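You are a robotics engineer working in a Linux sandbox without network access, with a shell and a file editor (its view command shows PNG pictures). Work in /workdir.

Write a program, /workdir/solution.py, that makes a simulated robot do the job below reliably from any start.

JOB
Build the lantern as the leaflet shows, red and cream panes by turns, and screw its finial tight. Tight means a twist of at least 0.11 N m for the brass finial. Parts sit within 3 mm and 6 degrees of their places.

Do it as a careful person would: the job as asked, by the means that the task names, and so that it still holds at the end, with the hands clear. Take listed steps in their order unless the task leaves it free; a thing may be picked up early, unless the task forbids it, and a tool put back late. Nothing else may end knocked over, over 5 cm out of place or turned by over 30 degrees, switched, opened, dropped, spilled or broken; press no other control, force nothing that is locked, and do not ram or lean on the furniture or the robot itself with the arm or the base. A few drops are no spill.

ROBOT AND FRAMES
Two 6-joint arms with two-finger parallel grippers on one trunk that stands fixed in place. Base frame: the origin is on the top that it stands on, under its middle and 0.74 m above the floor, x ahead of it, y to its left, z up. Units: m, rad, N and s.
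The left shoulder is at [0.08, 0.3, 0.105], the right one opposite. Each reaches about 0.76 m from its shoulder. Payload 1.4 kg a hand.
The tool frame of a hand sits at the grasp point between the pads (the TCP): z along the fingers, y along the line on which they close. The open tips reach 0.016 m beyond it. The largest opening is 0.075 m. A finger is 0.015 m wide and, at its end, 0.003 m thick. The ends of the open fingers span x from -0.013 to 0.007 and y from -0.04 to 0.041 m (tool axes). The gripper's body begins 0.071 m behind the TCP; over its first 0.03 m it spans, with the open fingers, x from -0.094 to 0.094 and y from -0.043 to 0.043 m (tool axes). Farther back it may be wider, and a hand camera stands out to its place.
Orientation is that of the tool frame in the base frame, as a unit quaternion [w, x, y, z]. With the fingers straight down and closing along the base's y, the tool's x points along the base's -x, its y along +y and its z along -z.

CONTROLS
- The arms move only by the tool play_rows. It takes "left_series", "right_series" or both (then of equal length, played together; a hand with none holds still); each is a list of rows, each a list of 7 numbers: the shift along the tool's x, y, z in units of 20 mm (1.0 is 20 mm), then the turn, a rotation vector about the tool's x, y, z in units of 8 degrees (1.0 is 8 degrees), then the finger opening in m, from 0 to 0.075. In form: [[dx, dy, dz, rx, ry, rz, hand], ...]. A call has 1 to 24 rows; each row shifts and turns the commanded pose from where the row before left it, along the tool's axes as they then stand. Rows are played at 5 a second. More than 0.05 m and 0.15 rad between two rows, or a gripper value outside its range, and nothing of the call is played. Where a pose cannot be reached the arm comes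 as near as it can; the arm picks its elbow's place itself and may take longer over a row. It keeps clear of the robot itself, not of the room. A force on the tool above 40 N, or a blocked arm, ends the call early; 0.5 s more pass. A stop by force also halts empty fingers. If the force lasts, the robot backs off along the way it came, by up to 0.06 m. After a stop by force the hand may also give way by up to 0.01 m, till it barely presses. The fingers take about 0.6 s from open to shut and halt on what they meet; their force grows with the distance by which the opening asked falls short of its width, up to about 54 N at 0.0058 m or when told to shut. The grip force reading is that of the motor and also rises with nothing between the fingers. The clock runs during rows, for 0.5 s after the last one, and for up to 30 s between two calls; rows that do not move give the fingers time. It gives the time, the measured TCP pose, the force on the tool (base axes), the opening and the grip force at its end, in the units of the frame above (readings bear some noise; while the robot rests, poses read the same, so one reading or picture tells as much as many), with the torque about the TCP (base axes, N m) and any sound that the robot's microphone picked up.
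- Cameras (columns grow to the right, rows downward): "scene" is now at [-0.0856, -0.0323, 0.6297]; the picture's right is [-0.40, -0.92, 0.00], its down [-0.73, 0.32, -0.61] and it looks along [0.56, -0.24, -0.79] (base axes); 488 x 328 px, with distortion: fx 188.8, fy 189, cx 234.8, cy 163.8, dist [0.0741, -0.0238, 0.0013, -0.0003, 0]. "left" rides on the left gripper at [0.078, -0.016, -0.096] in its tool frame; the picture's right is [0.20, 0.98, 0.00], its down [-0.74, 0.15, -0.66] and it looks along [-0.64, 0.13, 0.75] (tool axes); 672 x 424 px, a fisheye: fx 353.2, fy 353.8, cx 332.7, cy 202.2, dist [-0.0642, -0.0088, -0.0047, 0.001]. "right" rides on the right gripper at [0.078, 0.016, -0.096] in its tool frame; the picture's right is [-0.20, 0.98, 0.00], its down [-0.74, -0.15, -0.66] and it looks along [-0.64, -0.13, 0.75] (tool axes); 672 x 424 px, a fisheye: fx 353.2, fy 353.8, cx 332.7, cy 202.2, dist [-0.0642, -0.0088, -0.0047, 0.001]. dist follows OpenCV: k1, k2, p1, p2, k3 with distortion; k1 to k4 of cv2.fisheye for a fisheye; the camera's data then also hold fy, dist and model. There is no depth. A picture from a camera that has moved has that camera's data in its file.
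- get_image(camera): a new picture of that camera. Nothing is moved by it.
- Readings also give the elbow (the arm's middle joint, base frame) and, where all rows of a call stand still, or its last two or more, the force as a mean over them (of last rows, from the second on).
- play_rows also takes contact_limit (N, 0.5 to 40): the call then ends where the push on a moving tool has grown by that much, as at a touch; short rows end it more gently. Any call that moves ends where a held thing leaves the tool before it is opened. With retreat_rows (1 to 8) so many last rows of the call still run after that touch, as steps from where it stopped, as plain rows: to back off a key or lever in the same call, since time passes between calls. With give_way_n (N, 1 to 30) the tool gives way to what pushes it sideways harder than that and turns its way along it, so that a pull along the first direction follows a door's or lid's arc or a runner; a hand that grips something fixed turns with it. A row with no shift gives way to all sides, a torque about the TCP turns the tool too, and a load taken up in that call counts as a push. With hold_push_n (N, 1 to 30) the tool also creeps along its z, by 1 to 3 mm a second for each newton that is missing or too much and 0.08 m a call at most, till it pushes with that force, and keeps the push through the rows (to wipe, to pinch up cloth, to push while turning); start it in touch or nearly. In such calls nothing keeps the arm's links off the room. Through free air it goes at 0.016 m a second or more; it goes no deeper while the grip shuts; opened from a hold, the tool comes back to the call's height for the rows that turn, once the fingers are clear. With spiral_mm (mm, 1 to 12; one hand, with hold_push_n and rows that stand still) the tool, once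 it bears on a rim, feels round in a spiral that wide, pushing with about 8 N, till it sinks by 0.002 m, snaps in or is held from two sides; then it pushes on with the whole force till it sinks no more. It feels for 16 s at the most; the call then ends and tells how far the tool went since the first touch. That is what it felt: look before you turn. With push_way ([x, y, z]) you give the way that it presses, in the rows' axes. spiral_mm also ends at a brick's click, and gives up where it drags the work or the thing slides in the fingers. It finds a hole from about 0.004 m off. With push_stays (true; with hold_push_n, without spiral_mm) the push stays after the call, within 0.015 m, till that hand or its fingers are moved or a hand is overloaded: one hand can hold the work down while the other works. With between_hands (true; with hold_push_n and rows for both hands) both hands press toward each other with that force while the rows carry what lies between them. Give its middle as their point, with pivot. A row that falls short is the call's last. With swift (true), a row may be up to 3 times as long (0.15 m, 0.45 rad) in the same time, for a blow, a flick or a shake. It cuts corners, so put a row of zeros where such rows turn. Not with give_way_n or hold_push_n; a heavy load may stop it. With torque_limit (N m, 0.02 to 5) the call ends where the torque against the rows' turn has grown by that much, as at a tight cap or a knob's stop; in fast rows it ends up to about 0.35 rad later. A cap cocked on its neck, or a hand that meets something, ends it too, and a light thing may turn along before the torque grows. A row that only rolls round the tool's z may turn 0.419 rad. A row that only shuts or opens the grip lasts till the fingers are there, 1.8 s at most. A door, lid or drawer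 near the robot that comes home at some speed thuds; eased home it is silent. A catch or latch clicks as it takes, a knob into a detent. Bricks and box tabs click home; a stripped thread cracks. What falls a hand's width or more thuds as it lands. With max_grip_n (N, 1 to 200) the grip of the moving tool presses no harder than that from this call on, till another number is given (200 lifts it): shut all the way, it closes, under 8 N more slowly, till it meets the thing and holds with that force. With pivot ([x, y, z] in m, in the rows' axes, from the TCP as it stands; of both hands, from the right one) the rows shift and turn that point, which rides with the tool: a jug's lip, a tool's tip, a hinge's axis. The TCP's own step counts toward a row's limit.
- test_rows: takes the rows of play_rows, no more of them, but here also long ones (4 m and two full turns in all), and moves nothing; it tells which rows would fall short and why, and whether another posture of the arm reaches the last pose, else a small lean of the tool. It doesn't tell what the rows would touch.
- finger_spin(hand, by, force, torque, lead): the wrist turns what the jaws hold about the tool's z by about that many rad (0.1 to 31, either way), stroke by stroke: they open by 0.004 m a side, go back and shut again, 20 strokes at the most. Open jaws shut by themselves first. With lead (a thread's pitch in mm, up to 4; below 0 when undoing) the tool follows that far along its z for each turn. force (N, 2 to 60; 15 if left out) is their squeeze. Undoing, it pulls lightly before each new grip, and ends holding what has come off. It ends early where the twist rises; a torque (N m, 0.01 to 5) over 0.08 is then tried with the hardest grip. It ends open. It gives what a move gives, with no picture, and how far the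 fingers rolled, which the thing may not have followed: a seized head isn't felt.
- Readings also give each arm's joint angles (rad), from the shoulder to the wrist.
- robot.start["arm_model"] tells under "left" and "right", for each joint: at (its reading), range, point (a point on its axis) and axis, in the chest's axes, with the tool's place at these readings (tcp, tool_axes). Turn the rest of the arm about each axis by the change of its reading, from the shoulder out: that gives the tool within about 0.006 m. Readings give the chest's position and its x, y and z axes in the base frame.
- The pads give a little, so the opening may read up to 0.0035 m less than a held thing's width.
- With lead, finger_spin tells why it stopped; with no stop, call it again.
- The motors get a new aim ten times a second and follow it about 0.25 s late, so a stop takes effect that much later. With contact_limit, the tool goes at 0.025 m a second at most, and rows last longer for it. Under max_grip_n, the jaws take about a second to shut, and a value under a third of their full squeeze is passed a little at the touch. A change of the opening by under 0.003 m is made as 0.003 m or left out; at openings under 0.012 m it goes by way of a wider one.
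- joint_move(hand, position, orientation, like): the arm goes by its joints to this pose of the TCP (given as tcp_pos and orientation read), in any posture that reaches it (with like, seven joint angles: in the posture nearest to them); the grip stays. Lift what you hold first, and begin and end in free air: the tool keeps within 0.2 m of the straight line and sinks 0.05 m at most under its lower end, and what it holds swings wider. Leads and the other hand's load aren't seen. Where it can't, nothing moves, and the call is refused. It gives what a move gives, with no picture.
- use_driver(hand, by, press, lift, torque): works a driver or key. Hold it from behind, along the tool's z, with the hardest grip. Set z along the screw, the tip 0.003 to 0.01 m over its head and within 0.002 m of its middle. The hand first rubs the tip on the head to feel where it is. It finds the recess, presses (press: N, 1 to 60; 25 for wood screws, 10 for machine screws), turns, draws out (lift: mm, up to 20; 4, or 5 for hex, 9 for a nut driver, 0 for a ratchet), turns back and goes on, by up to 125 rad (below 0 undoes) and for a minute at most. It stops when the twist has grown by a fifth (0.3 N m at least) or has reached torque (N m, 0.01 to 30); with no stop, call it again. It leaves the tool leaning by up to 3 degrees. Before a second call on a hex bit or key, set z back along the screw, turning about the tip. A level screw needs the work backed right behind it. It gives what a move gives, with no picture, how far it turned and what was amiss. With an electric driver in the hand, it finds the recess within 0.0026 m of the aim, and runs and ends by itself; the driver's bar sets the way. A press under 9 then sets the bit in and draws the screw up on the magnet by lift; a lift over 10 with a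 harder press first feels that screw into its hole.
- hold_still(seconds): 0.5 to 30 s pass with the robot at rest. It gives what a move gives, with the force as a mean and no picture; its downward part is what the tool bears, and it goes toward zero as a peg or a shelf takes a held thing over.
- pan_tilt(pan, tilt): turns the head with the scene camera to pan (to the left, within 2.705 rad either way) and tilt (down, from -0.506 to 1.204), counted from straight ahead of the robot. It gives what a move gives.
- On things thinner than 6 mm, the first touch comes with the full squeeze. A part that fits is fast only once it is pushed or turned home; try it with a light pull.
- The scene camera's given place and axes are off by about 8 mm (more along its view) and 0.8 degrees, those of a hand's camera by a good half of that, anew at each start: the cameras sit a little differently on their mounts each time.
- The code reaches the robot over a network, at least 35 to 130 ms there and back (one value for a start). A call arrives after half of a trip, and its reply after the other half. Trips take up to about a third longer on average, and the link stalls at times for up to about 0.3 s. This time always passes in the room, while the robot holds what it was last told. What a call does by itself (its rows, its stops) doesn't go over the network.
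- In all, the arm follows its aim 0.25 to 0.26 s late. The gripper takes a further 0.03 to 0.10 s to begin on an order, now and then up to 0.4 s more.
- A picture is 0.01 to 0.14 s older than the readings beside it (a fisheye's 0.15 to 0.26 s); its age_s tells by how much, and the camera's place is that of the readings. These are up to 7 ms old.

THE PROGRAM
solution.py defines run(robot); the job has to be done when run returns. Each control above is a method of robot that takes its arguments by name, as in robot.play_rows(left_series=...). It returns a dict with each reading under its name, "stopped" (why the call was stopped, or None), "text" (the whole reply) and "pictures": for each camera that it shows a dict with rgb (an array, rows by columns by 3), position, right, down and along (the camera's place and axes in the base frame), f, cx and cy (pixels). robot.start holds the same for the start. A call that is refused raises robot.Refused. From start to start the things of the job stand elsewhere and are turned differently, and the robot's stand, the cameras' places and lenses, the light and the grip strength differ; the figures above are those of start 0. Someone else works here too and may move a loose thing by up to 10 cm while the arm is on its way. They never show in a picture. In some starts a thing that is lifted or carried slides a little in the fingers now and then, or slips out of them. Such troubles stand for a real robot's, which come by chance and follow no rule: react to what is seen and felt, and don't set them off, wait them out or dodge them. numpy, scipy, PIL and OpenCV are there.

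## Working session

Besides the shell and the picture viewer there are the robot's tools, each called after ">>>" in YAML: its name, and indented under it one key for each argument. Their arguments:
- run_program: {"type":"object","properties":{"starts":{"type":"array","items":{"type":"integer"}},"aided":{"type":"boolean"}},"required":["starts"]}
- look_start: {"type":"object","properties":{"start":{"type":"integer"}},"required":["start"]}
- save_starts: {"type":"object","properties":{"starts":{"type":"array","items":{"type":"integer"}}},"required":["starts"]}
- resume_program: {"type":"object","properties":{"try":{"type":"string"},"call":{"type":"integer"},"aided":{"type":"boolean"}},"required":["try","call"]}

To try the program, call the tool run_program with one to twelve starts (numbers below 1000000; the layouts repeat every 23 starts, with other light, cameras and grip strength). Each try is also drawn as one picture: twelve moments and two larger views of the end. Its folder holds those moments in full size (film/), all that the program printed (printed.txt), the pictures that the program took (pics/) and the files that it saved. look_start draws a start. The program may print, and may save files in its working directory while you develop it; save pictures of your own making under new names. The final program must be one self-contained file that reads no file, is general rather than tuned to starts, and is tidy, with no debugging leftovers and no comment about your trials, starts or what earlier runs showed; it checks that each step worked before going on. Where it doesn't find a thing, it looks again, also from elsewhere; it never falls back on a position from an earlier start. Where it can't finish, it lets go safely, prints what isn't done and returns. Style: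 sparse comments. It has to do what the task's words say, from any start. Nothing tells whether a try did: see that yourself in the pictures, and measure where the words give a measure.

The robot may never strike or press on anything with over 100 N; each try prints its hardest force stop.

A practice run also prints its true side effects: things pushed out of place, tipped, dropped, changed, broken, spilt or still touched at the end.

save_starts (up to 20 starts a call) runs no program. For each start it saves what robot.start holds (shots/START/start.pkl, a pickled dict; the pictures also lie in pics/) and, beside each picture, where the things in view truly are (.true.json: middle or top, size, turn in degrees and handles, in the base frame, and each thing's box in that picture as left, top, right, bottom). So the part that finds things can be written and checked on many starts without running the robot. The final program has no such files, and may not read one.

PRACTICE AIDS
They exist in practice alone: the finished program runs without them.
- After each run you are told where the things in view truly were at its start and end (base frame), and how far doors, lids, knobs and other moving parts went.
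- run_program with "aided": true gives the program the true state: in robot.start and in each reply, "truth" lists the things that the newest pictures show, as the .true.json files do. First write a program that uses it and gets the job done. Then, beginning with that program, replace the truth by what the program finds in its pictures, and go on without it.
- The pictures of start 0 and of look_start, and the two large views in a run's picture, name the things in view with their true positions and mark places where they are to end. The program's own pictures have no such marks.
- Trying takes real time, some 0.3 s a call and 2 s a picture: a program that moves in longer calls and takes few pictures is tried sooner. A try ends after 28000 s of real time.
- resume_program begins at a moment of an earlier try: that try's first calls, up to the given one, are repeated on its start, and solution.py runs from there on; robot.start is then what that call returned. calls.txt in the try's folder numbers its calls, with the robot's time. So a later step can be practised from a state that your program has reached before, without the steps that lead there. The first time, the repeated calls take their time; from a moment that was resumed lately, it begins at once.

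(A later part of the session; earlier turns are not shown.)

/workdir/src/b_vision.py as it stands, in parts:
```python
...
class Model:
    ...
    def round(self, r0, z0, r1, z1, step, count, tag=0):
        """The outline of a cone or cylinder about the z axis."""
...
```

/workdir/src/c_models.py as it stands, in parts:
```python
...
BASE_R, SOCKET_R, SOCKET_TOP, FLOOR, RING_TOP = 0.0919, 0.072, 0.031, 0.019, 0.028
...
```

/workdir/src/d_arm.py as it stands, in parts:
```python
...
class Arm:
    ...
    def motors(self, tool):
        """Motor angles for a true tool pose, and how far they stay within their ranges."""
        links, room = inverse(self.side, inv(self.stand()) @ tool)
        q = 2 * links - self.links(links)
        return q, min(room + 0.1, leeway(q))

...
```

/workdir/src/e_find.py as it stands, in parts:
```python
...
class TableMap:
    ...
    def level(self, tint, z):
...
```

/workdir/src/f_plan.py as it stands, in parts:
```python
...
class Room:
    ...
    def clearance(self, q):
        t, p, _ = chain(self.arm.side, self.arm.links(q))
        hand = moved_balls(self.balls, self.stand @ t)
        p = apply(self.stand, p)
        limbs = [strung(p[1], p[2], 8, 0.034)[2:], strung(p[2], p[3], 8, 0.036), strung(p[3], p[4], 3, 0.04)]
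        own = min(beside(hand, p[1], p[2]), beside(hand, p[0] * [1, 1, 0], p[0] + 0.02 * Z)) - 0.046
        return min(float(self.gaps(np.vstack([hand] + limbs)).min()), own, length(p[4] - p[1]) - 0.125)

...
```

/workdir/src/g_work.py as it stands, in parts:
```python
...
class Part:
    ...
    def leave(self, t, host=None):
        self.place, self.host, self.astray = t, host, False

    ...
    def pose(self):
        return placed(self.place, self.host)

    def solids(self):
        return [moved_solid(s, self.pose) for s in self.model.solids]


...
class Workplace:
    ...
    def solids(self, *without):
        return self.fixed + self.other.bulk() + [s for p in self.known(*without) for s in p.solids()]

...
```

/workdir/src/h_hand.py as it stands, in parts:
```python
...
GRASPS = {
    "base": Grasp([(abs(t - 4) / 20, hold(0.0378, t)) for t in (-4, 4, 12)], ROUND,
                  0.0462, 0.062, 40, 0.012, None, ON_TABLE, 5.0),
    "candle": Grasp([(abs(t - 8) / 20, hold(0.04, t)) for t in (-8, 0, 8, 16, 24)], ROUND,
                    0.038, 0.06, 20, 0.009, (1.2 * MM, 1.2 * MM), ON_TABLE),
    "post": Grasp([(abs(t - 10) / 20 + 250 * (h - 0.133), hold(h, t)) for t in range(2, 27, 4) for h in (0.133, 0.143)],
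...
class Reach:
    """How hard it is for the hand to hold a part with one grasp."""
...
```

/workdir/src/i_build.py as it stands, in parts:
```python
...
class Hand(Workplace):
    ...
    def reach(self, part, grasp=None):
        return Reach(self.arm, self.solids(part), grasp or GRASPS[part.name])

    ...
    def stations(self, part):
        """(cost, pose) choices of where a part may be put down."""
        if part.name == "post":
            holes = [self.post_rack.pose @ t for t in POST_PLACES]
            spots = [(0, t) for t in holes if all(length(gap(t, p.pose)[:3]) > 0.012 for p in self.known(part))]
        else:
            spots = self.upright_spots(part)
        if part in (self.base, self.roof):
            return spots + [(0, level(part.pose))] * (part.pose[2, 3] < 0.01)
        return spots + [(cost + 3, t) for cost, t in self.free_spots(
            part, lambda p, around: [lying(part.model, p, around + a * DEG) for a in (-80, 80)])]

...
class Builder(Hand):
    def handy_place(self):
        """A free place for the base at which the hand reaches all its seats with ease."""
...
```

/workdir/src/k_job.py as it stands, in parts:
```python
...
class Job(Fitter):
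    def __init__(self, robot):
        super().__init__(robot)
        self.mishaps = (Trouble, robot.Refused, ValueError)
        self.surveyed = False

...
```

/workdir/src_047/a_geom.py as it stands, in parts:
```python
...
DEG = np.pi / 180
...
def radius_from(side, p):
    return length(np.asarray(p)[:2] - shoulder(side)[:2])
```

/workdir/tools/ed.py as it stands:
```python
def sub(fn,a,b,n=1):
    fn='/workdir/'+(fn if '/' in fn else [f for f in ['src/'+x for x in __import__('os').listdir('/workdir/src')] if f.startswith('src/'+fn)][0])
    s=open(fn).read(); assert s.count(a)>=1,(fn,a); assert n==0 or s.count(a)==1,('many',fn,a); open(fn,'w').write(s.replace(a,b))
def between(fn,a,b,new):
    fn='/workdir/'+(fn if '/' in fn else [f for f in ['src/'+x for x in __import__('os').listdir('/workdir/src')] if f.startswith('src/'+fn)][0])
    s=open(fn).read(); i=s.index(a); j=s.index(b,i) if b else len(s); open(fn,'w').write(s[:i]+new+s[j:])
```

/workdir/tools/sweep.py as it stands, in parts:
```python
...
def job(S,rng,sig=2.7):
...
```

```bash
cd /workdir; cat src/e_*.py
```

```text
# ---------------------------------------------------------------- finding the parts

def table_colour(pics):
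    points = np.array([(x, y, 0) for x in np.arange(0.1, 0.45, 0.01) for y in np.arange(-0.5, 0.1, 0.01)])
    return np.median(np.vstack([pic.sample(uv)[pic.usable(uv)] for pic in pics for uv in [pic.project(points)]]), 0)


def spot_base(pic):
    """Finds the base by the wood inside its ring, in a picture whose pose may be degrees off."""
    eye, best = pic.pose[:3, 3], None
    _, _, stats, centres = cv2.connectedComponentsWithStats(
        ((pic.tint("wood") > 0.9) & (pic.blind == 0)).astype(np.uint8), connectivity=4)
    for centre, (_, _, w, h, area) in zip(centres[1:], stats[1:]):
        p = pic.on_level(centre, RING_TOP)
        size = max(w, h) / pic.f[0] * length(p - eye)
        if not 0.027 < size < 0.052 or area < 0.65 * w * h or min(w, h) < 12:
            continue
        poses = [flat(0, 0, yaw) @ pose(-Z * RING_TOP) for yaw in np.arange(0, 60, 3) * DEG]
        poses = [shifted(t, eye + (p - eye) * k) for k in np.arange(0.85, 1.16, 0.025) for t in poses]
        scores = np.concatenate([sweep(pic, BASE, poses[k::20], 3.0) for k in range(20)])
        k = int(scores.argmax())
        guess = poses[k % 13 * 20 + k // 13]
        f = fit(pic, BASE, guess, [0.012] * 3 + [0.06] * 3, (8, 6, 5, 4, 3, 3, 2, 2, 1.5))
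        if f.seen > 150 and f.match > 0.6 and (best is None or f.match > best.match):
            best = f
    return best


def same_turn(t, like, period=60 * DEG):
    """The pose of a symmetric part, numbered the way that is nearest to another."""
    d = heading((inv(like) @ t)[:3, 0])
    return t @ flat(0, 0, wrap(d, period) - d)


def camera_on_hand(side, pics):
    """The camera's pose in the tool's axes, as the fingers in pictures of the open hand show it."""
    views = []
    for pic in pics:
        view = copy.copy(pic)
        view.pose, view.blind = CAMERA[side], np.zeros_like(pic.blind)
        views.append(view)
    model = make_fingers(pics[0].width)
    steps = np.arange(-15, 15.1, 1.5) * MM
    poses = [pose(CAMERA[side][:3, :3] @ (a, b, c)) for a in steps for b in steps for c in (-0.01, 0, 0.01)]
    start = poses[int(sum(sweep(v, model, poses, 3.0, around=np.eye(4)) for v in views).argmax())]
    f = fit(views, model, np.eye(4), [0.006] * 3 + [0.012] * 3, (8, 6, 5, 4, 3, 2, 2), start=start)
    return [inv(f.pose) @ CAMERA[side]] if f.match > 0.4 else []


class TableMap:
    """What pictures say about the materials at each place over the table."""
    STEP, LOW, SIZE = 0.003, np.array([-0.08, -0.8]), (260, 370)

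    def __init__(self, pics, doubt=0.5):
        self.pics, self.doubt, self.levels = pics, doubt, {}
        self.grid = np.stack(np.meshgrid(*map(np.arange, self.SIZE), indexing="ij"), -1) * self.STEP + self.LOW

    def level(self, tint, z):
        if (tint, z) not in self.levels:
            points = np.dstack([self.grid, np.full(self.SIZE, z)]).astype(np.float32)
            total, weight = np.zeros(self.SIZE), np.full(self.SIZE, float(self.doubt))
            for pic in self.pics:
                uv = pic.project(points)
                w = pic.usable(uv) / (((points - pic.pose[:3, 3]) ** 2).sum(-1) + 0.02)
                total += w * pic.sample(uv, pic.tint(tint))
                weight += w
            self.levels[tint, z] = (total / weight).astype(np.float32)
        return self.levels[tint, z]

    def mean(self, image, offsets):
        """At each place, the image's mean over points that lie so far from it."""
        cells = np.rint(np.asarray(offsets)[:, :2] / self.STEP).astype(int)
        reach = np.abs(cells).max()
        kernel = np.zeros((2 * reach + 1,) * 2, np.float32)
        np.add.at(kernel, tuple((cells + reach).T), 1 / len(cells))
        return cv2.filter2D(image, -1, kernel, borderType=cv2.BORDER_CONSTANT)

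    def spot(self, tint, z, inner, outer):
        image = self.level(tint, z)
        return self.mean(image, hoops(0, inner)) - self.mean(image, hoops(outer, outer + 0.012))

    def peaks(self, score, count, spacing, taken=(), least=0.1):
        score = np.where(np.linalg.norm(self.grid - shoulder("right")[:2], axis=-1) < 0.6, score, -1)
        for place, radius in taken:
            score[np.linalg.norm(self.grid - place[:2], axis=-1) < radius] = -1
        for _ in range(count):
            cell = np.unravel_index(score.argmax(), score.shape)
            if score[cell] < least:
                return
            yield self.grid[cell], cell
            score[np.linalg.norm(self.grid - self.grid[cell], axis=-1) < spacing] = -1

    def pattern(self, layers, count):
        """The best flat poses for (image, points, weight) layers that are the same after a half turn."""
        yaws = np.arange(-90, 90, 3) * DEG
        scores = np.array([sum(w * self.mean(image, points @ rot(Z * yaw)[:2, :2].T) for image, points, w in layers)
                           for yaw in yaws])
        return [flat(*p, yaws[scores[(slice(None),) + cell].argmax()])
                for p, cell in self.peaks(scores.max(0), count, 0.02)]


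def hoops(inner, outer):
    return np.array([r * bearing(a)[:2] for r in np.linspace(inner, outer, 5)
                     for a in np.linspace(0, 2 * np.pi, 1 + int(r / 0.0006), endpoint=False)])


def clearest(pics, model, t, others, count):
    merit = [len(outline(p, model, t, others)) / (0.15 + length(p.pose[:3, 3] - t[:3, 3])) for p in pics]
    return [pics[k] for k in np.argsort(merit)[::-1][:count] if merit[k] > 0]


def confirm(pics, model, guesses, spread, others=(), least=40, views=3, reach=2):
    """Fits a model in the clearest pictures, each from the best of some guesses; the best fit comes first."""
    found, steps = [], np.arange(-reach, reach + 1) * 0.0027
    shifts = np.array([pose((x, y, 0)) for x in steps for y in steps])
    for pic in clearest(pics, model, guesses[0], others, views):
        scores = [sweep(pic, model, shifts @ t, 2.5, others) for t in guesses]
        k, n = np.unravel_index(np.argmax(scores), np.shape(scores))
        f = fit(pic, model, shifts[n] @ guesses[k], spread, (5, 4, 3, 3, 2, 2, 1.5), others)
        if f.seen >= least:
            found.append((pic, f))
    return sorted(found, key=lambda s: -s[1].match * min(1.0, s[1].seen / (2.0 * least)))


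def best_of(candidates, enough, least, views=2):
    """The first candidate that surely fits, or else the one that fits best."""
    best, most = None, least
    for found in candidates:
        merit = np.mean([f.match for _, f in found[:views]] + [least] * (len(found) < views))
        if found and merit > most:
            best, most = found[0][1].pose, merit
        if most > enough:
            break
    return best


ON_TABLE = np.r_[8 * MM, 8 * MM, 2 * MM, 0.5 * DEG, 0.5 * DEG, 5 * DEG]
ON_ITS_SIDE = np.r_[2 * MM, 8 * MM, 8 * MM, 12 * DEG, 1.5 * DEG, 1 * DEG]
SLID = np.r_[4 * MM, 0.2 * MM, 5 * MM, 0.1 * DEG, 6 * DEG, 0.1 * DEG]


def find_hexagon(table, model, others, taken):
    score = table.spot("wood", 0.02, 0.072, 0.105)
    return best_of((confirm(table.pics, model, [flat(*p, yaw * DEG) for yaw in range(0, 60, 4)], ON_TABLE, others, 100)
                    for p, _ in table.peaks(score, 6, 0.015, taken, 0.3)), 0.65, 0.4)


def find_candle(table, others, taken):
    score = table.spot("white", CANDLE_TOP, 0.017, 0.026) + table.spot("brass", 0.054, 0.004, 0.01)
    return best_of((confirm(table.pics, CANDLE, [flat(*p)], ON_TABLE, others, 35, reach=3)
                    for p, _ in table.peaks(score, 8, 0.02, taken)), 0.75, 0.55)


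def lying(model, place, yaw):
    """The pose of a part on its side; its x points down."""
    height = (model.balls[:, 0] + model.balls[:, 3]).max()
    return flat(*place[:2], yaw, height) @ pose(r=rot(Y * 90 * DEG)) @ pose(-model.middle)


def find_finial(table, others, taken):
    def poses(p):
        yield [lying(FINIAL, p, yaw * DEG) @ pose(Z * 0.004) for yaw in range(0, 360, 15)], ON_ITS_SIDE
        yield [flat(*p)], ON_TABLE

    score = table.spot("brass", 0.013, 0.009, 0.027)
    return best_of((confirm(table.pics, FINIAL, guesses, spread, others, 22, reach=5)
                    for p, _ in table.peaks(score, 10, 0.025, taken) for guesses, spread in poses(p)), 0.8, 0.62)


def find_post_rack(table):
    wood = sum(table.level("wood", z) for z in (0.06, 0.09, 0.12)) / 3
    layers = [(wood, np.vstack([t[:2, 3] + hoops(inner, outer) for t in POST_PLACES]), weight)
              for inner, outer, weight in ((0, 0.004, 1), (0.014, 0.022, -1))]
    return best_of((confirm(table.pics, POST_RACK, [t], ON_TABLE, (), 100) for t in table.pattern(layers, 4)), 0.6, 0.4)


def find_pane_rack(table):
    def bars(dx, ys):
        return np.array([t[:2, 3] + (x, y) for t in PANE_PLACES for x in dx for y in ys])

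    across = np.linspace(-0.024, 0.024, 17)
    wood, top = sum(table.level("wood", z) for z in (0.06, 0.09, 0.12)) / 3, table.level("wood", 0.132)
    layers = [(wood, bars([0], [-0.024, 0.024]), 1), (top, bars([0], across), 1),
              (top, bars([-0.02, 0.02], across), -1), (wood, bars([0], [-0.038, 0.038]), -1)]
    fits = [confirm(table.pics, PANE_RACK, [t], ON_TABLE, (), 100, 5) for t in table.pattern(layers, 1)]
    rack = best_of(fits, 1.0, 0.3)
    if rack is None:
        return None

    def stands(k):
        poses = [rack @ PANE_PLACES[0] @ pose(X * 0.045 * k, rot(Y * a * DEG)) for a in range(-4, 5)]
        return sum(sweep(pic, ANY_PANE, poses, 2.5) for pic in table.pics).max()

    # The row fits nearly as well when it is off by one pane.
    return rack @ pose(X * 0.045 * (np.convolve([stands(k) for k in range(-1, 7)], np.ones(6), "valid").argmax() - 1))


def lying_strays(table, model):
    """Rough poses of a part that lies flat, on the table or on a rack."""
    t = lying(model, np.zeros(2), 0)
    balls = moved_balls(model.balls, t)
    box = ((np.abs(balls[:, :2]) + balls[:, 3:]).max(0) + 0.008) * np.array([[1, 1], [-1, 1], [-1, -1], [1, -1]])
    around = np.vstack([spaced(a, b, int(length(a - b) / 0.003)) for a, b in zip(box, np.roll(box, 1, 0))])
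    return [shifted(place @ t, Z * z) for z in (0.0, 0.015) for image in [table.level(model.tint, t[2, 3] + z)]
            for place in table.pattern([(image, apply(t, model.tinted)[:, :2], 1), (image, around, -1)], 2)]


def leaning_strays(table, model, near):
    """Rough poses of a part that stands or leans in any way, the likeliest first."""
    cell = np.array([table.STEP, table.STEP, 0.005])
    first, heights = np.r_[table.LOW, cell[2] / 2], np.arange(cell[2] / 2, 0.16, cell[2])
    volume = np.dstack([table.level(model.tint, z) for z in heights])
    blurred = functools.lru_cache(None)(lambda size: gaussian_filter(volume, size * MM / cell, mode="nearest"))
    contrast = functools.lru_cache(None)(lambda blur: blurred(blur - 1.5) - 0.7 * blurred(20))

    def score(poses, blur, _):
        points = model.tinted @ poses[:, :3, :3].transpose(0, 2, 1) + poses[:, None, :3, 3]
        values = map_coordinates(contrast(blur), np.moveaxis((points - first) / cell, -1, 0), order=1, mode="nearest")
        z = points[..., 2]
        return 3 * (values - 60 * np.abs(z - z.clip(heights[0], heights[-1]))).mean(1) - 6 * z.min(1)

    options, covered = [], np.full((1, 3), np.inf)
    far, low = 0.5 * np.linalg.norm(table.grid - near[:2], axis=-1), contrast(5) - 1.5 * heights
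    for p, at in table.peaks(low.max(2) - far, 30, 0.025, least=-1):
        t = pose(np.r_[p, heights[low[at].argmax()]] - model.middle)
        if len(options) < 12 and (len(options) < 2 or np.linalg.norm(covered[:, :2] - p, axis=1).min() > 0.012):
            for wide in (1.0, 0.3):
                t = narrow_down(score, t, pose(apply(t, model.middle)), np.repeat([0.03, 1.6], 3) * wide, 8000)[0]
            options.append((score(t[None], 2.5, None)[0] / 3 - far[at], t))
            covered = np.vstack([covered, apply(t, model.balls[:, :3])])
    return [t for _, t in sorted(options, key=lambda o: -o[0])]


def strays(pics, model, known, near):
    """Rough poses of a part, from its tint where the known balls don't account for it."""
    views, distinct = [copy.copy(pic) for pic in pics], []
    for view in views:
        view.blind = view.blind.copy()
        for balls in known:
            blind_out(view, balls, 2)
    table = TableMap(views, 15)
    for t in lying_strays(table, model) + leaning_strays(table, model, near):
        if all(length(apply(t - other, model.middle)) > 0.008 for other in distinct):
            distinct.append(t)
    return distinct[:9]


def at_rest(model, t):
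    """The pose on the table that is most like another, upright or lying."""
    middle = apply(t, model.middle)
    return flat(*middle[:2], heading(t[:3, 0])) if abs(t[2, 2]) > 0.8 else lying(model, middle, heading(t[:3, 2]))


def refine(pics, model, t, others):
    """The match and the pose of a model whose rough pose may be off in any way, from several pictures at once."""
    def score(poses, blur, best):
        return sum((sweep(pic, model, poses, 0.6 * blur, others, best) for pic in pics), np.zeros(len(poses)))

    pics, options = clearest(pics, model, t, others, 5), []
    starts = (t, np.repeat([4 * MM, 4 * DEG], 3), 0.0), (at_rest(model, t), ON_TABLE * 0.6, 0.05)
    for rough, deviations, bonus in starts:
        frame = pose(apply(rough, model.middle))
        for guess in (rough, rough @ upended(model)):
            guess = narrow_down(score, guess, frame, deviations, 600)[0]
            root = spread_at(frame, deviations / 2, guess)
            best = fit(pics, model, guess, root @ root.T, (4, 3, 2, 2, 1.5), others).pose
            root = spread_at(frame, 1.5 * SHAKE, best)
            fits = [fit(pic, model, best, root @ root.T, (3, 2, 2, 1.5), others) for pic in pics]
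            match = sum(f.match * f.seen for f in fits) / (sum(f.seen for f in fits) + 25)
            if model is CANDLE:
                match += 0.4 * flame_seen(pics, best) - 0.1
            options.append((match + bonus + 0.03 * best[2, 2], best))
    return max(options, key=lambda o: o[0])


def flame_seen(pics, t):
    """Only its flame tells the candle's ends apart."""
    points, body = apply(t, spaced(0.05 * Z, 0.06 * Z, 5)), [moved_solid(CANDLE.solids[0], t)]
    tints = [pic.sample(uv, pic.tint("brass"))[pic.usable(uv) & ~hidden(points, pic.pose[:3, 3], body)]
             for pic in pics for uv in [pic.project(points)]]
    return sum(map(sum, tints)) / (sum(map(len, tints)) + 1)


def upended(model):
    return turned(np.eye(4), Y * np.pi, model.middle)


def redness(pics, t, others):
    """How much of a pane's silk looks red."""
    shares = []
    for pic in pics:
        eye = apply(inv(t), pic.pose[:3, 3])
        points = apply(t, [[np.sign(eye[0]) * PANE[0] / 2, y, z] for y in (-0.012, 0, 0.012)
                           for z in np.linspace(0.03, 0.12, 10)])
        uv = pic.project(points)
        ok = pic.usable(uv) & ~hidden(points, pic.pose[:3, 3], others, 0.004)
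        if abs(eye[0]) > 0.2 * length(eye - 0.1 * Z):
            shares += list(pic.sample(uv, pic.tint("red"))[ok])
    return float(np.mean(shares)) if len(shares) > 5 else np.nan


def near_edge(pic, t):
    """The way from a pane's middle to its edge on the camera's side, in its own axes."""
    return Y * np.sign(apply(inv(t), pic.pose[:3, 3])[1])


def foot_shift(pic, t):
    """How far towards the camera a held pane's foot is seen against the table, or None."""
    steps, near = np.arange(-0.016, 0.016, 0.00025), near_edge(pic, t)
    uv = pic.project(apply(t, [[near * (PANE[1] / 2 + u) + X * x * MM for x in range(-2, 3)] for u in steps]))
    uv = uv[:np.r_[pic.usable(uv, 1).all(1), False].argmin()]
    if len(uv) < 3:
        return None
    runs = np.flatnonzero(np.diff(np.r_[False, pic.sample(uv, pic.tint("wood")).max(1) > 0.2, False])).reshape(-1, 2)
    end = runs[np.diff(runs).argmax(), 1] if len(runs) else 0
    if end == len(uv):
        return None
    first = max(end - 6, 0)
    return steps[first + np.gradient(pic.sample(uv)[..., 1].min(1))[first:first + 14].argmax()]


def pane_has_slid(pic, t):
    """The camera sees a held pane edge on, so only the ends of its near edge tell."""
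    edge, drops = near_edge(pic, t) * PANE[1] / 2, np.arange(-0.003, 0.012, 0.0002)
    uv = pic.project(apply(t, [[edge + (x, 0, PANE[2] - d) for x in (-MM, 0, MM)] for d in drops]))
    tones = np.log(pic.sample(uv).mean(1) + 8)
    steps = np.linalg.norm(tones[6:] - tones[:-6], axis=1) * pic.usable(uv[:-6]).all(1)
    if steps.max() > 0.4 and drops[steps.argmax() + 3] > 0.003:
        return True
    shift = foot_shift(pic, t)
    return bool(pic.usable(pic.project(apply(t, edge)), 5)) if shift is None else abs(shift) > 0.0024


def knocked(pics, post, others):
    """The pose of a post whose head isn't seen over its socket, or else None."""
    leans = np.array([(a, b, 0) for a in range(-11, 12) for b in range(-11, 12)]) * DEG
    poses = np.array([post @ turned(np.eye(4), v, 0.012 * Z) for v in leans])
    scores = [s for s in (sweep(pic, POST, poses, 3.0, others, post, HEAD) for pic in pics) if s.any()]
    if not scores:
        return None
    score = np.mean(scores, 0) - 0.5 * np.linalg.norm(leans, axis=1)
    return None if score.max() > 0.08 and length(leans[score.argmax()]) < 2.5 * DEG else poses[score.argmax()]
```

```bash
cd /workdir; python3 - <<'E'
import sys; sys.path.insert(0,'tools')
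from ed import *
sub('i_',"return spots + [(0, level(part.pose))] * (part.pose[2, 3] < 0.01)","return spots + ([(0, level(part.pose))] if part.pose[2, 3] < 0.01 else [])")
E
grep -n "\] \* (" src/*.py; cat > /tmp/t2.py <<'E'
import sys; sys.path.insert(0,'/workdir/tools')
from sweep import *
rng=np.random.default_rng(15); w=job(3,rng); print(w.arm.errors[:6]/DEG); print(w.base.pose[:3,3],radius_from('right',w.base.pose[:3,3]))
w.candle.leave(pose(Z*FLOOR),w.base)
t=w.handy_place(); print(t[:3,3], radius_from('right',t[:3,3]))
r=w.reach(w.base)
for c,g in r.grasp.holds:
    for T in (w.base.pose,t):
        s=[(w.arm.motors(T@s@g)) for s in r.grasp.turns]
        print(np.array([x[1] for x in s]).max(), [ (round(sp,3),round(r.open.clearance(q),4)) for q,sp in s if sp>-.01])
E
OMP_NUM_THREADS=1 python3 /tmp/t2.py; cat /tmp/sw1.txt
```

```text
src/b_vision.py:52:            m = c[..., :2] * (t * (1 + s * (k[0] + s * (k[1] + s * (k[2] + s * k[3])))) / r)[..., None]
src/b_vision.py:57:            m = np.stack([x * g + 2 * k[2] * x * y + k[3] * (s + 2 * x * x),
src/b_vision.py:58:                          y * g + 2 * k[3] * x * y + k[2] * (s + 2 * y * y)], -1)
src/e_find.py:131:        merit = np.mean([f.match for _, f in found[:views]] + [least] * (len(found) < views))
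[ 0.     -0.7218  0.5085 -1.415   1.4192  2.1798]
[ 0.3366 -0.185   0.    ] 0.29951055166312296
[ 0.3103 -0.1989  0.    ] 0.27
0.5279671615743036 [(np.float64(0.462), 0.012), (np.float64(0.492), 0.0121), (np.float64(0.523), 0.012), (np.float64(0.295), 0.012), (np.float64(0.018), 0.0121), (np.float64(0.259), 0.012), (np.float64(0.528), 0.0119), (np.float64(0.505), 0.0121), (np.float64(0.474), 0.0121), (np.float64(0.445), 0.012), (np.float64(0.421), 0.0121), (np.float64(0.402), 0.0121), (np.float64(0.392), 0.0121), (np.float64(0.39), 0.012), (np.float64(0.397), 0.0121), (np.float64(0.412), 0.0121), (np.float64(0.434), 0.012)]
0.52997091171394 [(np.float64(0.481), -0.0117), (np.float64(0.505), -0.0134), (np.float64(0.53), -0.0158), (np.float64(0.395), -0.0158), (np.float64(0.122), -0.0123), (np.float64(0.198), -0.0067), (np.float64(0.471), -0.0136), (np.float64(0.53), -0.0151), (np.float64(0.505), -0.0166), (np.float64(0.481), -0.014), (np.float64(0.46), -0.0106), (np.float64(0.444), -0.0049), (np.float64(0.433), 0.0017), (np.float64(0.429), 0.0089), (np.float64(0.433), 0.0073), (np.float64(0.444), 0.0003), (np.float64(0.46), -0.0063)]
0.552393056707394 [(np.float64(0.533), 0.0122), (np.float64(0.523), 0.0121), (np.float64(0.481), 0.012), (np.float64(0.216), 0.0122), (np.float64(0.181), 0.0122), (np.float64(0.449), 0.0119), (np.float64(0.518), 0.0121), (np.float64(0.529), 0.0122), (np.float64(0.538), 0.012), (np.float64(0.545), 0.0121), (np.float64(0.55), 0.0123), (np.float64(0.552), 0.012), (np.float64(0.552), 0.012), (np.float64(0.551), 0.0123), (np.float64(0.547), 0.0121), (np.float64(0.541), 0.012)]
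0.5777249281057161 [(np.float64(0.556), -0.0117), (np.float64(0.544), -0.0131), (np.float64(0.529), -0.0159), (np.float64(0.307), -0.0156), (np.float64(0.035), -0.0127), (np.float64(0.111), -0.007), (np.float64(0.383), -0.0142), (np.float64(0.529), -0.0144), (np.float64(0.544), -0.0159), (np.float64(0.556), -0.0137), (np.float64(0.566), -0.0106), (np.float64(0.572), -0.005), (np.float64(0.576), 0.0018), (np.float64(0.578), 0.009), (np.float64(0.576), 0.0073), (np.float64(0.572), 0.0002), (np.float64(0.566), -0.0062)]
0.7166135412174778 [(np.float64(0.597), 0.0117), (np.float64(0.543), 0.012), (np.float64(0.4), 0.012), (np.float64(0.132), 0.0118), (np.float64(0.097), 0.0117), (np.float64(0.366), 0.0119), (np.float64(0.519), 0.012), (np.float64(0.575), 0.0117), (np.float64(0.625), 0.012), (np.float64(0.667), 0.012), (np.float64(0.697), 0.0118), (np.float64(0.714), 0.0121), (np.float64(0.717), 0.012), (np.float64(0.705), 0.0117), (np.float64(0.681), 0.012), (np.float64(0.643), 0.012)]
0.7277224888535019 [(np.float64(0.623), -0.0117), (np.float64(0.572), -0.0143), (np.float64(0.482), -0.0155), (np.float64(0.214), -0.0155), (np.float64(0.021), -0.0087), (np.float64(0.29), -0.0149), (np.float64(0.516), -0.0142), (np.float64(0.572), -0.0155), (np.float64(0.623), -0.0144), (np.float64(0.667), -0.0105), (np.float64(0.7), -0.0052), (np.float64(0.721), 0.0017), (np.float64(0.728), 0.0088), (np.float64(0.721), 0.0074), (np.float64(0.7), 0.0003), (np.float64(0.667), -0.0065)]
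2 S 3 [-5.5  4.9  3.1] ok ['MAKESHIFT finial w25', 'stroke spare -0.006 clear 0.0111'] base r 0.27 b 22 166s
3 S 5 [-1.5 -1.2 -0.6] ok ['MAKESHIFT finial w25'] base r 0.27 b 22 159s
4 S 7 [ 1.8 -4.4 -0. ] ok [] base r 0.27 b 18 156s
5 S 8 [-0.7  1.1  3.1] ok [] base r 0.27 b 18 147s
```

```bash
cd /workdir; python3 - <<'E'
import sys; sys.path.insert(0,'tools')
from ed import *
sub('i_',"""        return Reach(self.arm, self.solids(part), grasp or GRASPS[part.name])""",
"""        riders = [p for p in self.parts if p.host is part]
        return Reach(self.arm, self.solids(part, *riders), grasp or GRASPS[part.name])""")
sub('k_',"self.mishaps = (Trouble, robot.Refused, ValueError)","self.mishaps = (Trouble, robot.Refused, ValueError, LookupError)")
E
export OMP_NUM_THREADS=1 OPENBLAS_NUM_THREADS=1; (python3 tools/sweep.py 15 28 > /tmp/sw2.txt 2>&1 &) ; cat src/c_*.py | sed -n 1,212p
```

```text
# ---------------------------------------------------------------- the parts

BASE_R, SOCKET_R, SOCKET_TOP, FLOOR, RING_TOP = 0.0919, 0.072, 0.031, 0.019, 0.028
SLOT_R, SLOT_FLOOR = SOCKET_R * np.cos(30 * DEG), 0.018
POST_LENGTH, CANDLE_TOP, FINIAL_R = 0.146, 0.0455, 0.0125
ROOF_Z, HUB_R, HUB_TOP, STUD_TOP = 0.153, 0.0148, 0.058, 0.068
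PANE = np.array([0.005, 0.052, 0.132])


def socket_place(k):
    return flat(0, 0, k * 60 * DEG) @ pose((SOCKET_R, 0, FLOOR))


def slot_place(k):
    """x points outwards, through the pane."""
    return flat(0, 0, (k * 60 + 30) * DEG) @ pose((SLOT_R, 0, SLOT_FLOOR))


def corners(r, count):
    return np.array([r * bearing(2 * np.pi * k / count)[:2] for k in range(count)])


def hexagon_balls(r, z, radius):
    c = np.c_[corners(r, 6), np.full(6, z)]
    return np.vstack([strung(c[k - 1], c[k], 2 + int(r / 0.012), radius)[1:] for k in range(6)])


def make_base():
    m = Model()
    m.balls = np.vstack([hexagon_balls(BASE_R - 0.003, 0.004, 0.004), hexagon_balls(0.079, 0.022, 0.007)])
    m.tinted = m.balls[:, :3]
    m.circle((0, 0, RING_TOP), 0.0192, TO_BRASS, 36)
    m.circle((0, 0, RING_TOP), 0.0231, -TO_BRASS, 36)
    m.prism((0, 0), BASE_R, 0, BASE_R, 0.007, 6)
    m.prism((0, 0), 0.086, 0, 0.086, FLOOR, 6)
    for k in range(6):
        c = socket_place(k)[:3, 3] * [1, 1, 0]
        m.circle(c + SOCKET_TOP * Z, 0.0040, BRIGHTER, 12)
        m.circle(c + SOCKET_TOP * Z, 0.009, ANY, 14)
        m.prism(c, 0.009, 0, 0.009, SOCKET_TOP)
        t = slot_place(k)
        top = SOCKET_TOP - SLOT_FLOOR - 0.0002
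        for s in (-1, 1):
            ends = np.array([[0, -0.025, top], [0, 0.025, top]])
            m.line(*apply(t, ends + X * s * 0.003), t[:3, 0] * s, BRIGHTER, 7)
            m.line(*apply(t, ends + X * s * 0.00625), t[:3, 0] * s, ANY, 6)
            m.box((s * 0.0046 - 0.0016, -0.027, 0), (s * 0.0046 + 0.0016, 0.027, top), t)
        a, b = bearing(k * 60 * DEG), bearing((k + 1) * 60 * DEG)
        for r, z, step in ((BASE_R, 0.0008, GREENER), (BASE_R, 0.007, ANY), (0.0865, FLOOR, ANY)):
            m.line(a * r + z * Z, b * r + z * Z, t[:3, 0] - (z < 0.001) * Z, step, 8)
    return m


# A finger in the tool's axes: z, then the x of its slanted edge and its thickness.
FINGER = np.array([[0.016, -0.005, 0.0027], [0.007, -0.0115, 0.0047], [-0.0105, -0.028, 0.008],
                   [-0.023, -0.040, 0.013], [-0.036, -0.062, 0.019], [-0.056, -0.094, 0.027],
                   [-0.066, -0.094, 0.027]])
FINGER_BACK = 0.007


def finger_corners(opening, s):
    return np.array([[[x, s * (opening / 2 + y), z] for x in (FINGER_BACK, edge) for y in (0, thick)]
                     for z, edge, thick in FINGER])


def blind_out_hand(pic, tool, opening, margin, fingers=(-1, 1)):
    """Marks the pixels that the hand itself covers."""
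    parts = [np.array([[x, y, -0.06] for x in np.linspace(-0.094, 0.012, 6) for y in np.linspace(-0.07, 0.07, 9)]
                      + [[0.012, y, -0.1] for y in np.linspace(-0.07, 0.07, 9)])]
    for s in fingers:
        c = finger_corners(opening, s)
        parts += [np.vstack(pair) for pair in zip(c, c[1:])]
    pic.blind = np.zeros_like(pic.blind)
    for points in parts:
        cv2.fillConvexPoly(pic.blind, cv2.convexHull(np.rint(pic.project(apply(tool, points))).astype(np.int32)), 1)
    pic.blind = cv2.dilate(pic.blind, cv2.getStructuringElement(cv2.MORPH_ELLIPSE, (2 * margin + 1,) * 2))


def between_fingers(pic):
    """The picture as it shows a held part, which stands in front of the far finger."""
    view = copy.copy(pic)
    blind_out_hand(view, pic.tool, pic.width, 3, (1,))
    return view


def blind_out(pic, balls, margin=3):
    uv = pic.project(balls[:, :3])
    reach = pic.f[0] * balls[:, 3] / np.linalg.norm(balls[:, :3] - pic.pose[:3, 3], axis=1) + margin
    points = (uv[:, None] + reach[:, None, None] * corners(1.0, 8)).reshape(-1, 2)
    cv2.fillConvexPoly(pic.blind, cv2.convexHull(np.rint(points).astype(np.int32)), 1)


def make_fingers(opening):
    m = Model()
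    for s in (-1, 1):
        c = finger_corners(opening, s)
        for i, count in ((0, 5), (1, 8), (2, 5), (3, 5)):
            m.line(c[i, 1], c[i + 1, 1], s * Y, ANY, count)
        m.line(c[0, 0], c[0, 1], Z, ANY, 3)
        for i, count in ((0, 4), (1, 8)):
            m.line(c[i, 2], c[i + 1, 2], -s * Y, ANY, count)
    return m


def make_post():
    m = Model()
    half = [(1.75, 0), (3.85, 4), (3.85, 12), (6.3, 12)]
    m.lathe(half + [(r, 146 - z) for r, z in half[::-1]], BLUER + 0.3 * GREENER, 0.005)
    for end, s, tag in ((0.0, 1, 0), (POST_LENGTH, -1, HEAD)):
        m.circle((0, 0, end + s * 0.0174), 0.00645, -TO_BRASS, 20, tag, -s * Z)
        m.circle((0, 0, end + s * 0.02075), 0.00645, -TO_BRASS, 20, tag, s * Z)
    m.balls = np.vstack([strung(0.018 * Z, 0.128 * Z, 14, 0.0065), strung(0.004 * Z, 0.142 * Z, 24, 0.004)])
    m.tinted = spaced(0 * Z, POST_LENGTH * Z, 30)
    return m


def make_pane(to_silk=None, proud=0.0):
    m = Model()
    x, y, z, frame, rail = PANE[0] / 2, PANE[1] / 2, PANE[2], 0.004, 0.015
    m.box((-x, -y, 0), (x, y, z))
    for s, w in itertools.product((-1, 1), repeat=2):
        end = z * (w > 0)
        m.crease((s * x, w * y, 0), (s * x, w * y, z), s * X, w * Y, GREENER, 16)
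        m.crease((s * x, -y, end), (s * x, y, end), s * X, w * Z, GREENER, 10)
        m.crease((-x, s * y, end), (x, s * y, end), s * Y, w * Z, GREENER, 4)
        if to_silk is not None:
            face, inner, end = s * (x + proud), y - frame, z - frame if w > 0 else rail
            m.line((face, w * inner, rail), (face, w * inner, z - frame), -w * Y, to_silk, 16, SILK)
            m.line((face, -inner, end), (face, inner, end), -w * Z, to_silk, 10, SILK)
    m.balls = np.vstack([strung((0, w, x), (0, w, z - x), 13, x) for w in np.linspace(x - y, y - x, 6)])
    m.tinted = m.balls[(np.abs(m.balls[:, 1]) > y - frame) | (m.balls[:, 2] < rail) | (m.balls[:, 2] > z - frame), :3]
    return m


def make_candle():
    m = Model("white")
    m.lathe([(19, 0), (19, CANDLE_TOP / MM)], ANY, 0.005)
    m.circle((0, 0, CANDLE_TOP), 0.019, -Z, 36)
    m.round(0.0043, 0.0523, 0.001, 0.066, BLUER, 4)
    m.rim(0.0043, 0.0523, (1, -0.4), (1, 0.25), BLUER, 12)
    m.prism((0, 0), 0.0035, CANDLE_TOP, 0.002, 0.066, 6)
    m.balls = np.vstack([strung((*p, 0.002), (*p, CANDLE_TOP - 0.002), 4, 0.002) for p in corners(0.017, 12)]
                        + [[0, 0, 0.06, 0.006]])
    m.tinted = m.balls[:-1, :3]
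    return m


def make_roof():
    m = Model()
    under, eave = 0.013, 0.017
    ribs = [(0.024, 0.037), (0.0483, 0.0259), (0.085, 0.0187)]
    m.prism((0, 0), BASE_R, under, BASE_R, eave, 6)
    m.prism((0, 0), BASE_R - 0.001, eave, 0.0483, 0.025, 6)
    m.prism((0, 0), 0.0483, 0.025, 0.024, 0.036, 6)
    m.prism((0, 0), HUB_R, under, HUB_R, HUB_TOP, 16)
    m.prism((0, 0), 0.0017, HUB_TOP, 0.0017, STUD_TOP, 6)
    m.circle((0, 0, HUB_TOP), HUB_R, ANY, 28)
    m.circle((0, 0, 0.0361), HUB_R, BRIGHTER, 20)
    m.round(HUB_R, 0.0361, HUB_R, HUB_TOP, BRIGHTER, 5)
    m.round(0.0021, HUB_TOP, 0.0021, STUD_TOP, -TO_BRASS, 4)
    for k in range(6):
        a, b, out = bearing(k * 60 * DEG), bearing((k + 1) * 60 * DEG), bearing((k * 60 + 30) * DEG)
        for (r0, z0), (r1, z1) in zip(ribs, ribs[1:]):
            m.rod(a * r0 + z0 * Z, a * r1 + z1 * Z, 0.00086, -TO_BRASS, 6)
        m.crease(a * BASE_R + eave * Z, b * BASE_R + eave * Z, out, Z + 0.2 * out, GREENER, 12)
        m.crease(a * BASE_R + under * Z, b * BASE_R + under * Z, out, -Z, GREENER, 12)
        m.prism(a * SOCKET_R, 0.009, 0, 0.009, under, 6)
        m.box((-0.005, -0.03, 0), (0.005, 0.03, under), shifted(slot_place(k), -Z * SLOT_FLOOR))
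    m.balls = np.vstack([hexagon_balls(BASE_R - 0.002, 0.015, 0.003), hexagon_balls(SOCKET_R + 0.002, 0.007, 0.007),
                         hexagon_balls(0.05, 0.02, 0.007), hexagon_balls(0.025, 0.025, 0.012)])
    m.tinted = m.balls[:, :3]
    return m


def make_finial():
    m = Model("brass")
    profile = [(12.7, 0), (12.7, 12), (9, 12), (11.6, 17.5), (11.9, 20.5), (6, 27.5), (7.2, 31.2), (0.5, 41.5)]
    m.lathe(profile, BLUER, 0.003)
    m.circle((0, 0, 0), 0.0031, BRIGHTER, 10)
    m.balls = np.array([(*p, 0.002, 0.002) for p in corners(0.0107, 10)] + [(0, 0, 0.02, 0.012), (0, 0, 0.035, 0.006)])
    m.tinted = np.vstack([m.balls[:10, :3], spaced(0.01 * Z, 0.038 * Z, 10)])
    return m


def make_rack(half, stock):
    m = Model()
    for model, t in stock:
        m.include(model, t)
    m.box(np.multiply(half, [-1, -1, 0]), half)
    return m


def make_pane_rack(stock):
    m = make_rack((0.128, 0.036, 0.015), stock)
    for t in PANE_PLACES:
        if all(length(gap(t, taken)[:3]) > 0.01 for _, taken in stock):
            mouth = t[:3, 3] + 0.012 * Z
            for s in (-1, 1):
                side, end = mouth + s * 0.0027 * X, mouth + s * 0.0274 * Y
                m.line(side - 0.027 * Y, side + 0.027 * Y, s * X, BRIGHTER, 8)
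                m.line(end - 0.0018 * X, end + 0.0018 * X, s * Y, BRIGHTER, 4)
    return m


BASE, POST, CANDLE, ROOF, FINIAL = make_base(), make_post(), make_candle(), make_roof(), make_finial()
RED, CREAM, ANY_PANE = make_pane(REDDER, 0.0004), make_pane(GREENER), make_pane()
POST_PLACES = [pose((x, y, 0.002)) for x in (-0.023, 0.023) for y in (-0.046, 0, 0.046)]
PANE_PLACES = [pose(((k - 2.5) * 0.045, 0, 0.003)) for k in range(6)]
POST_RACK = make_rack((0.039, 0.065, 0.014), [(POST, t) for t in POST_PLACES])
PANE_RACK = make_pane_rack([(ANY_PANE, t) for t in PANE_PLACES])
```

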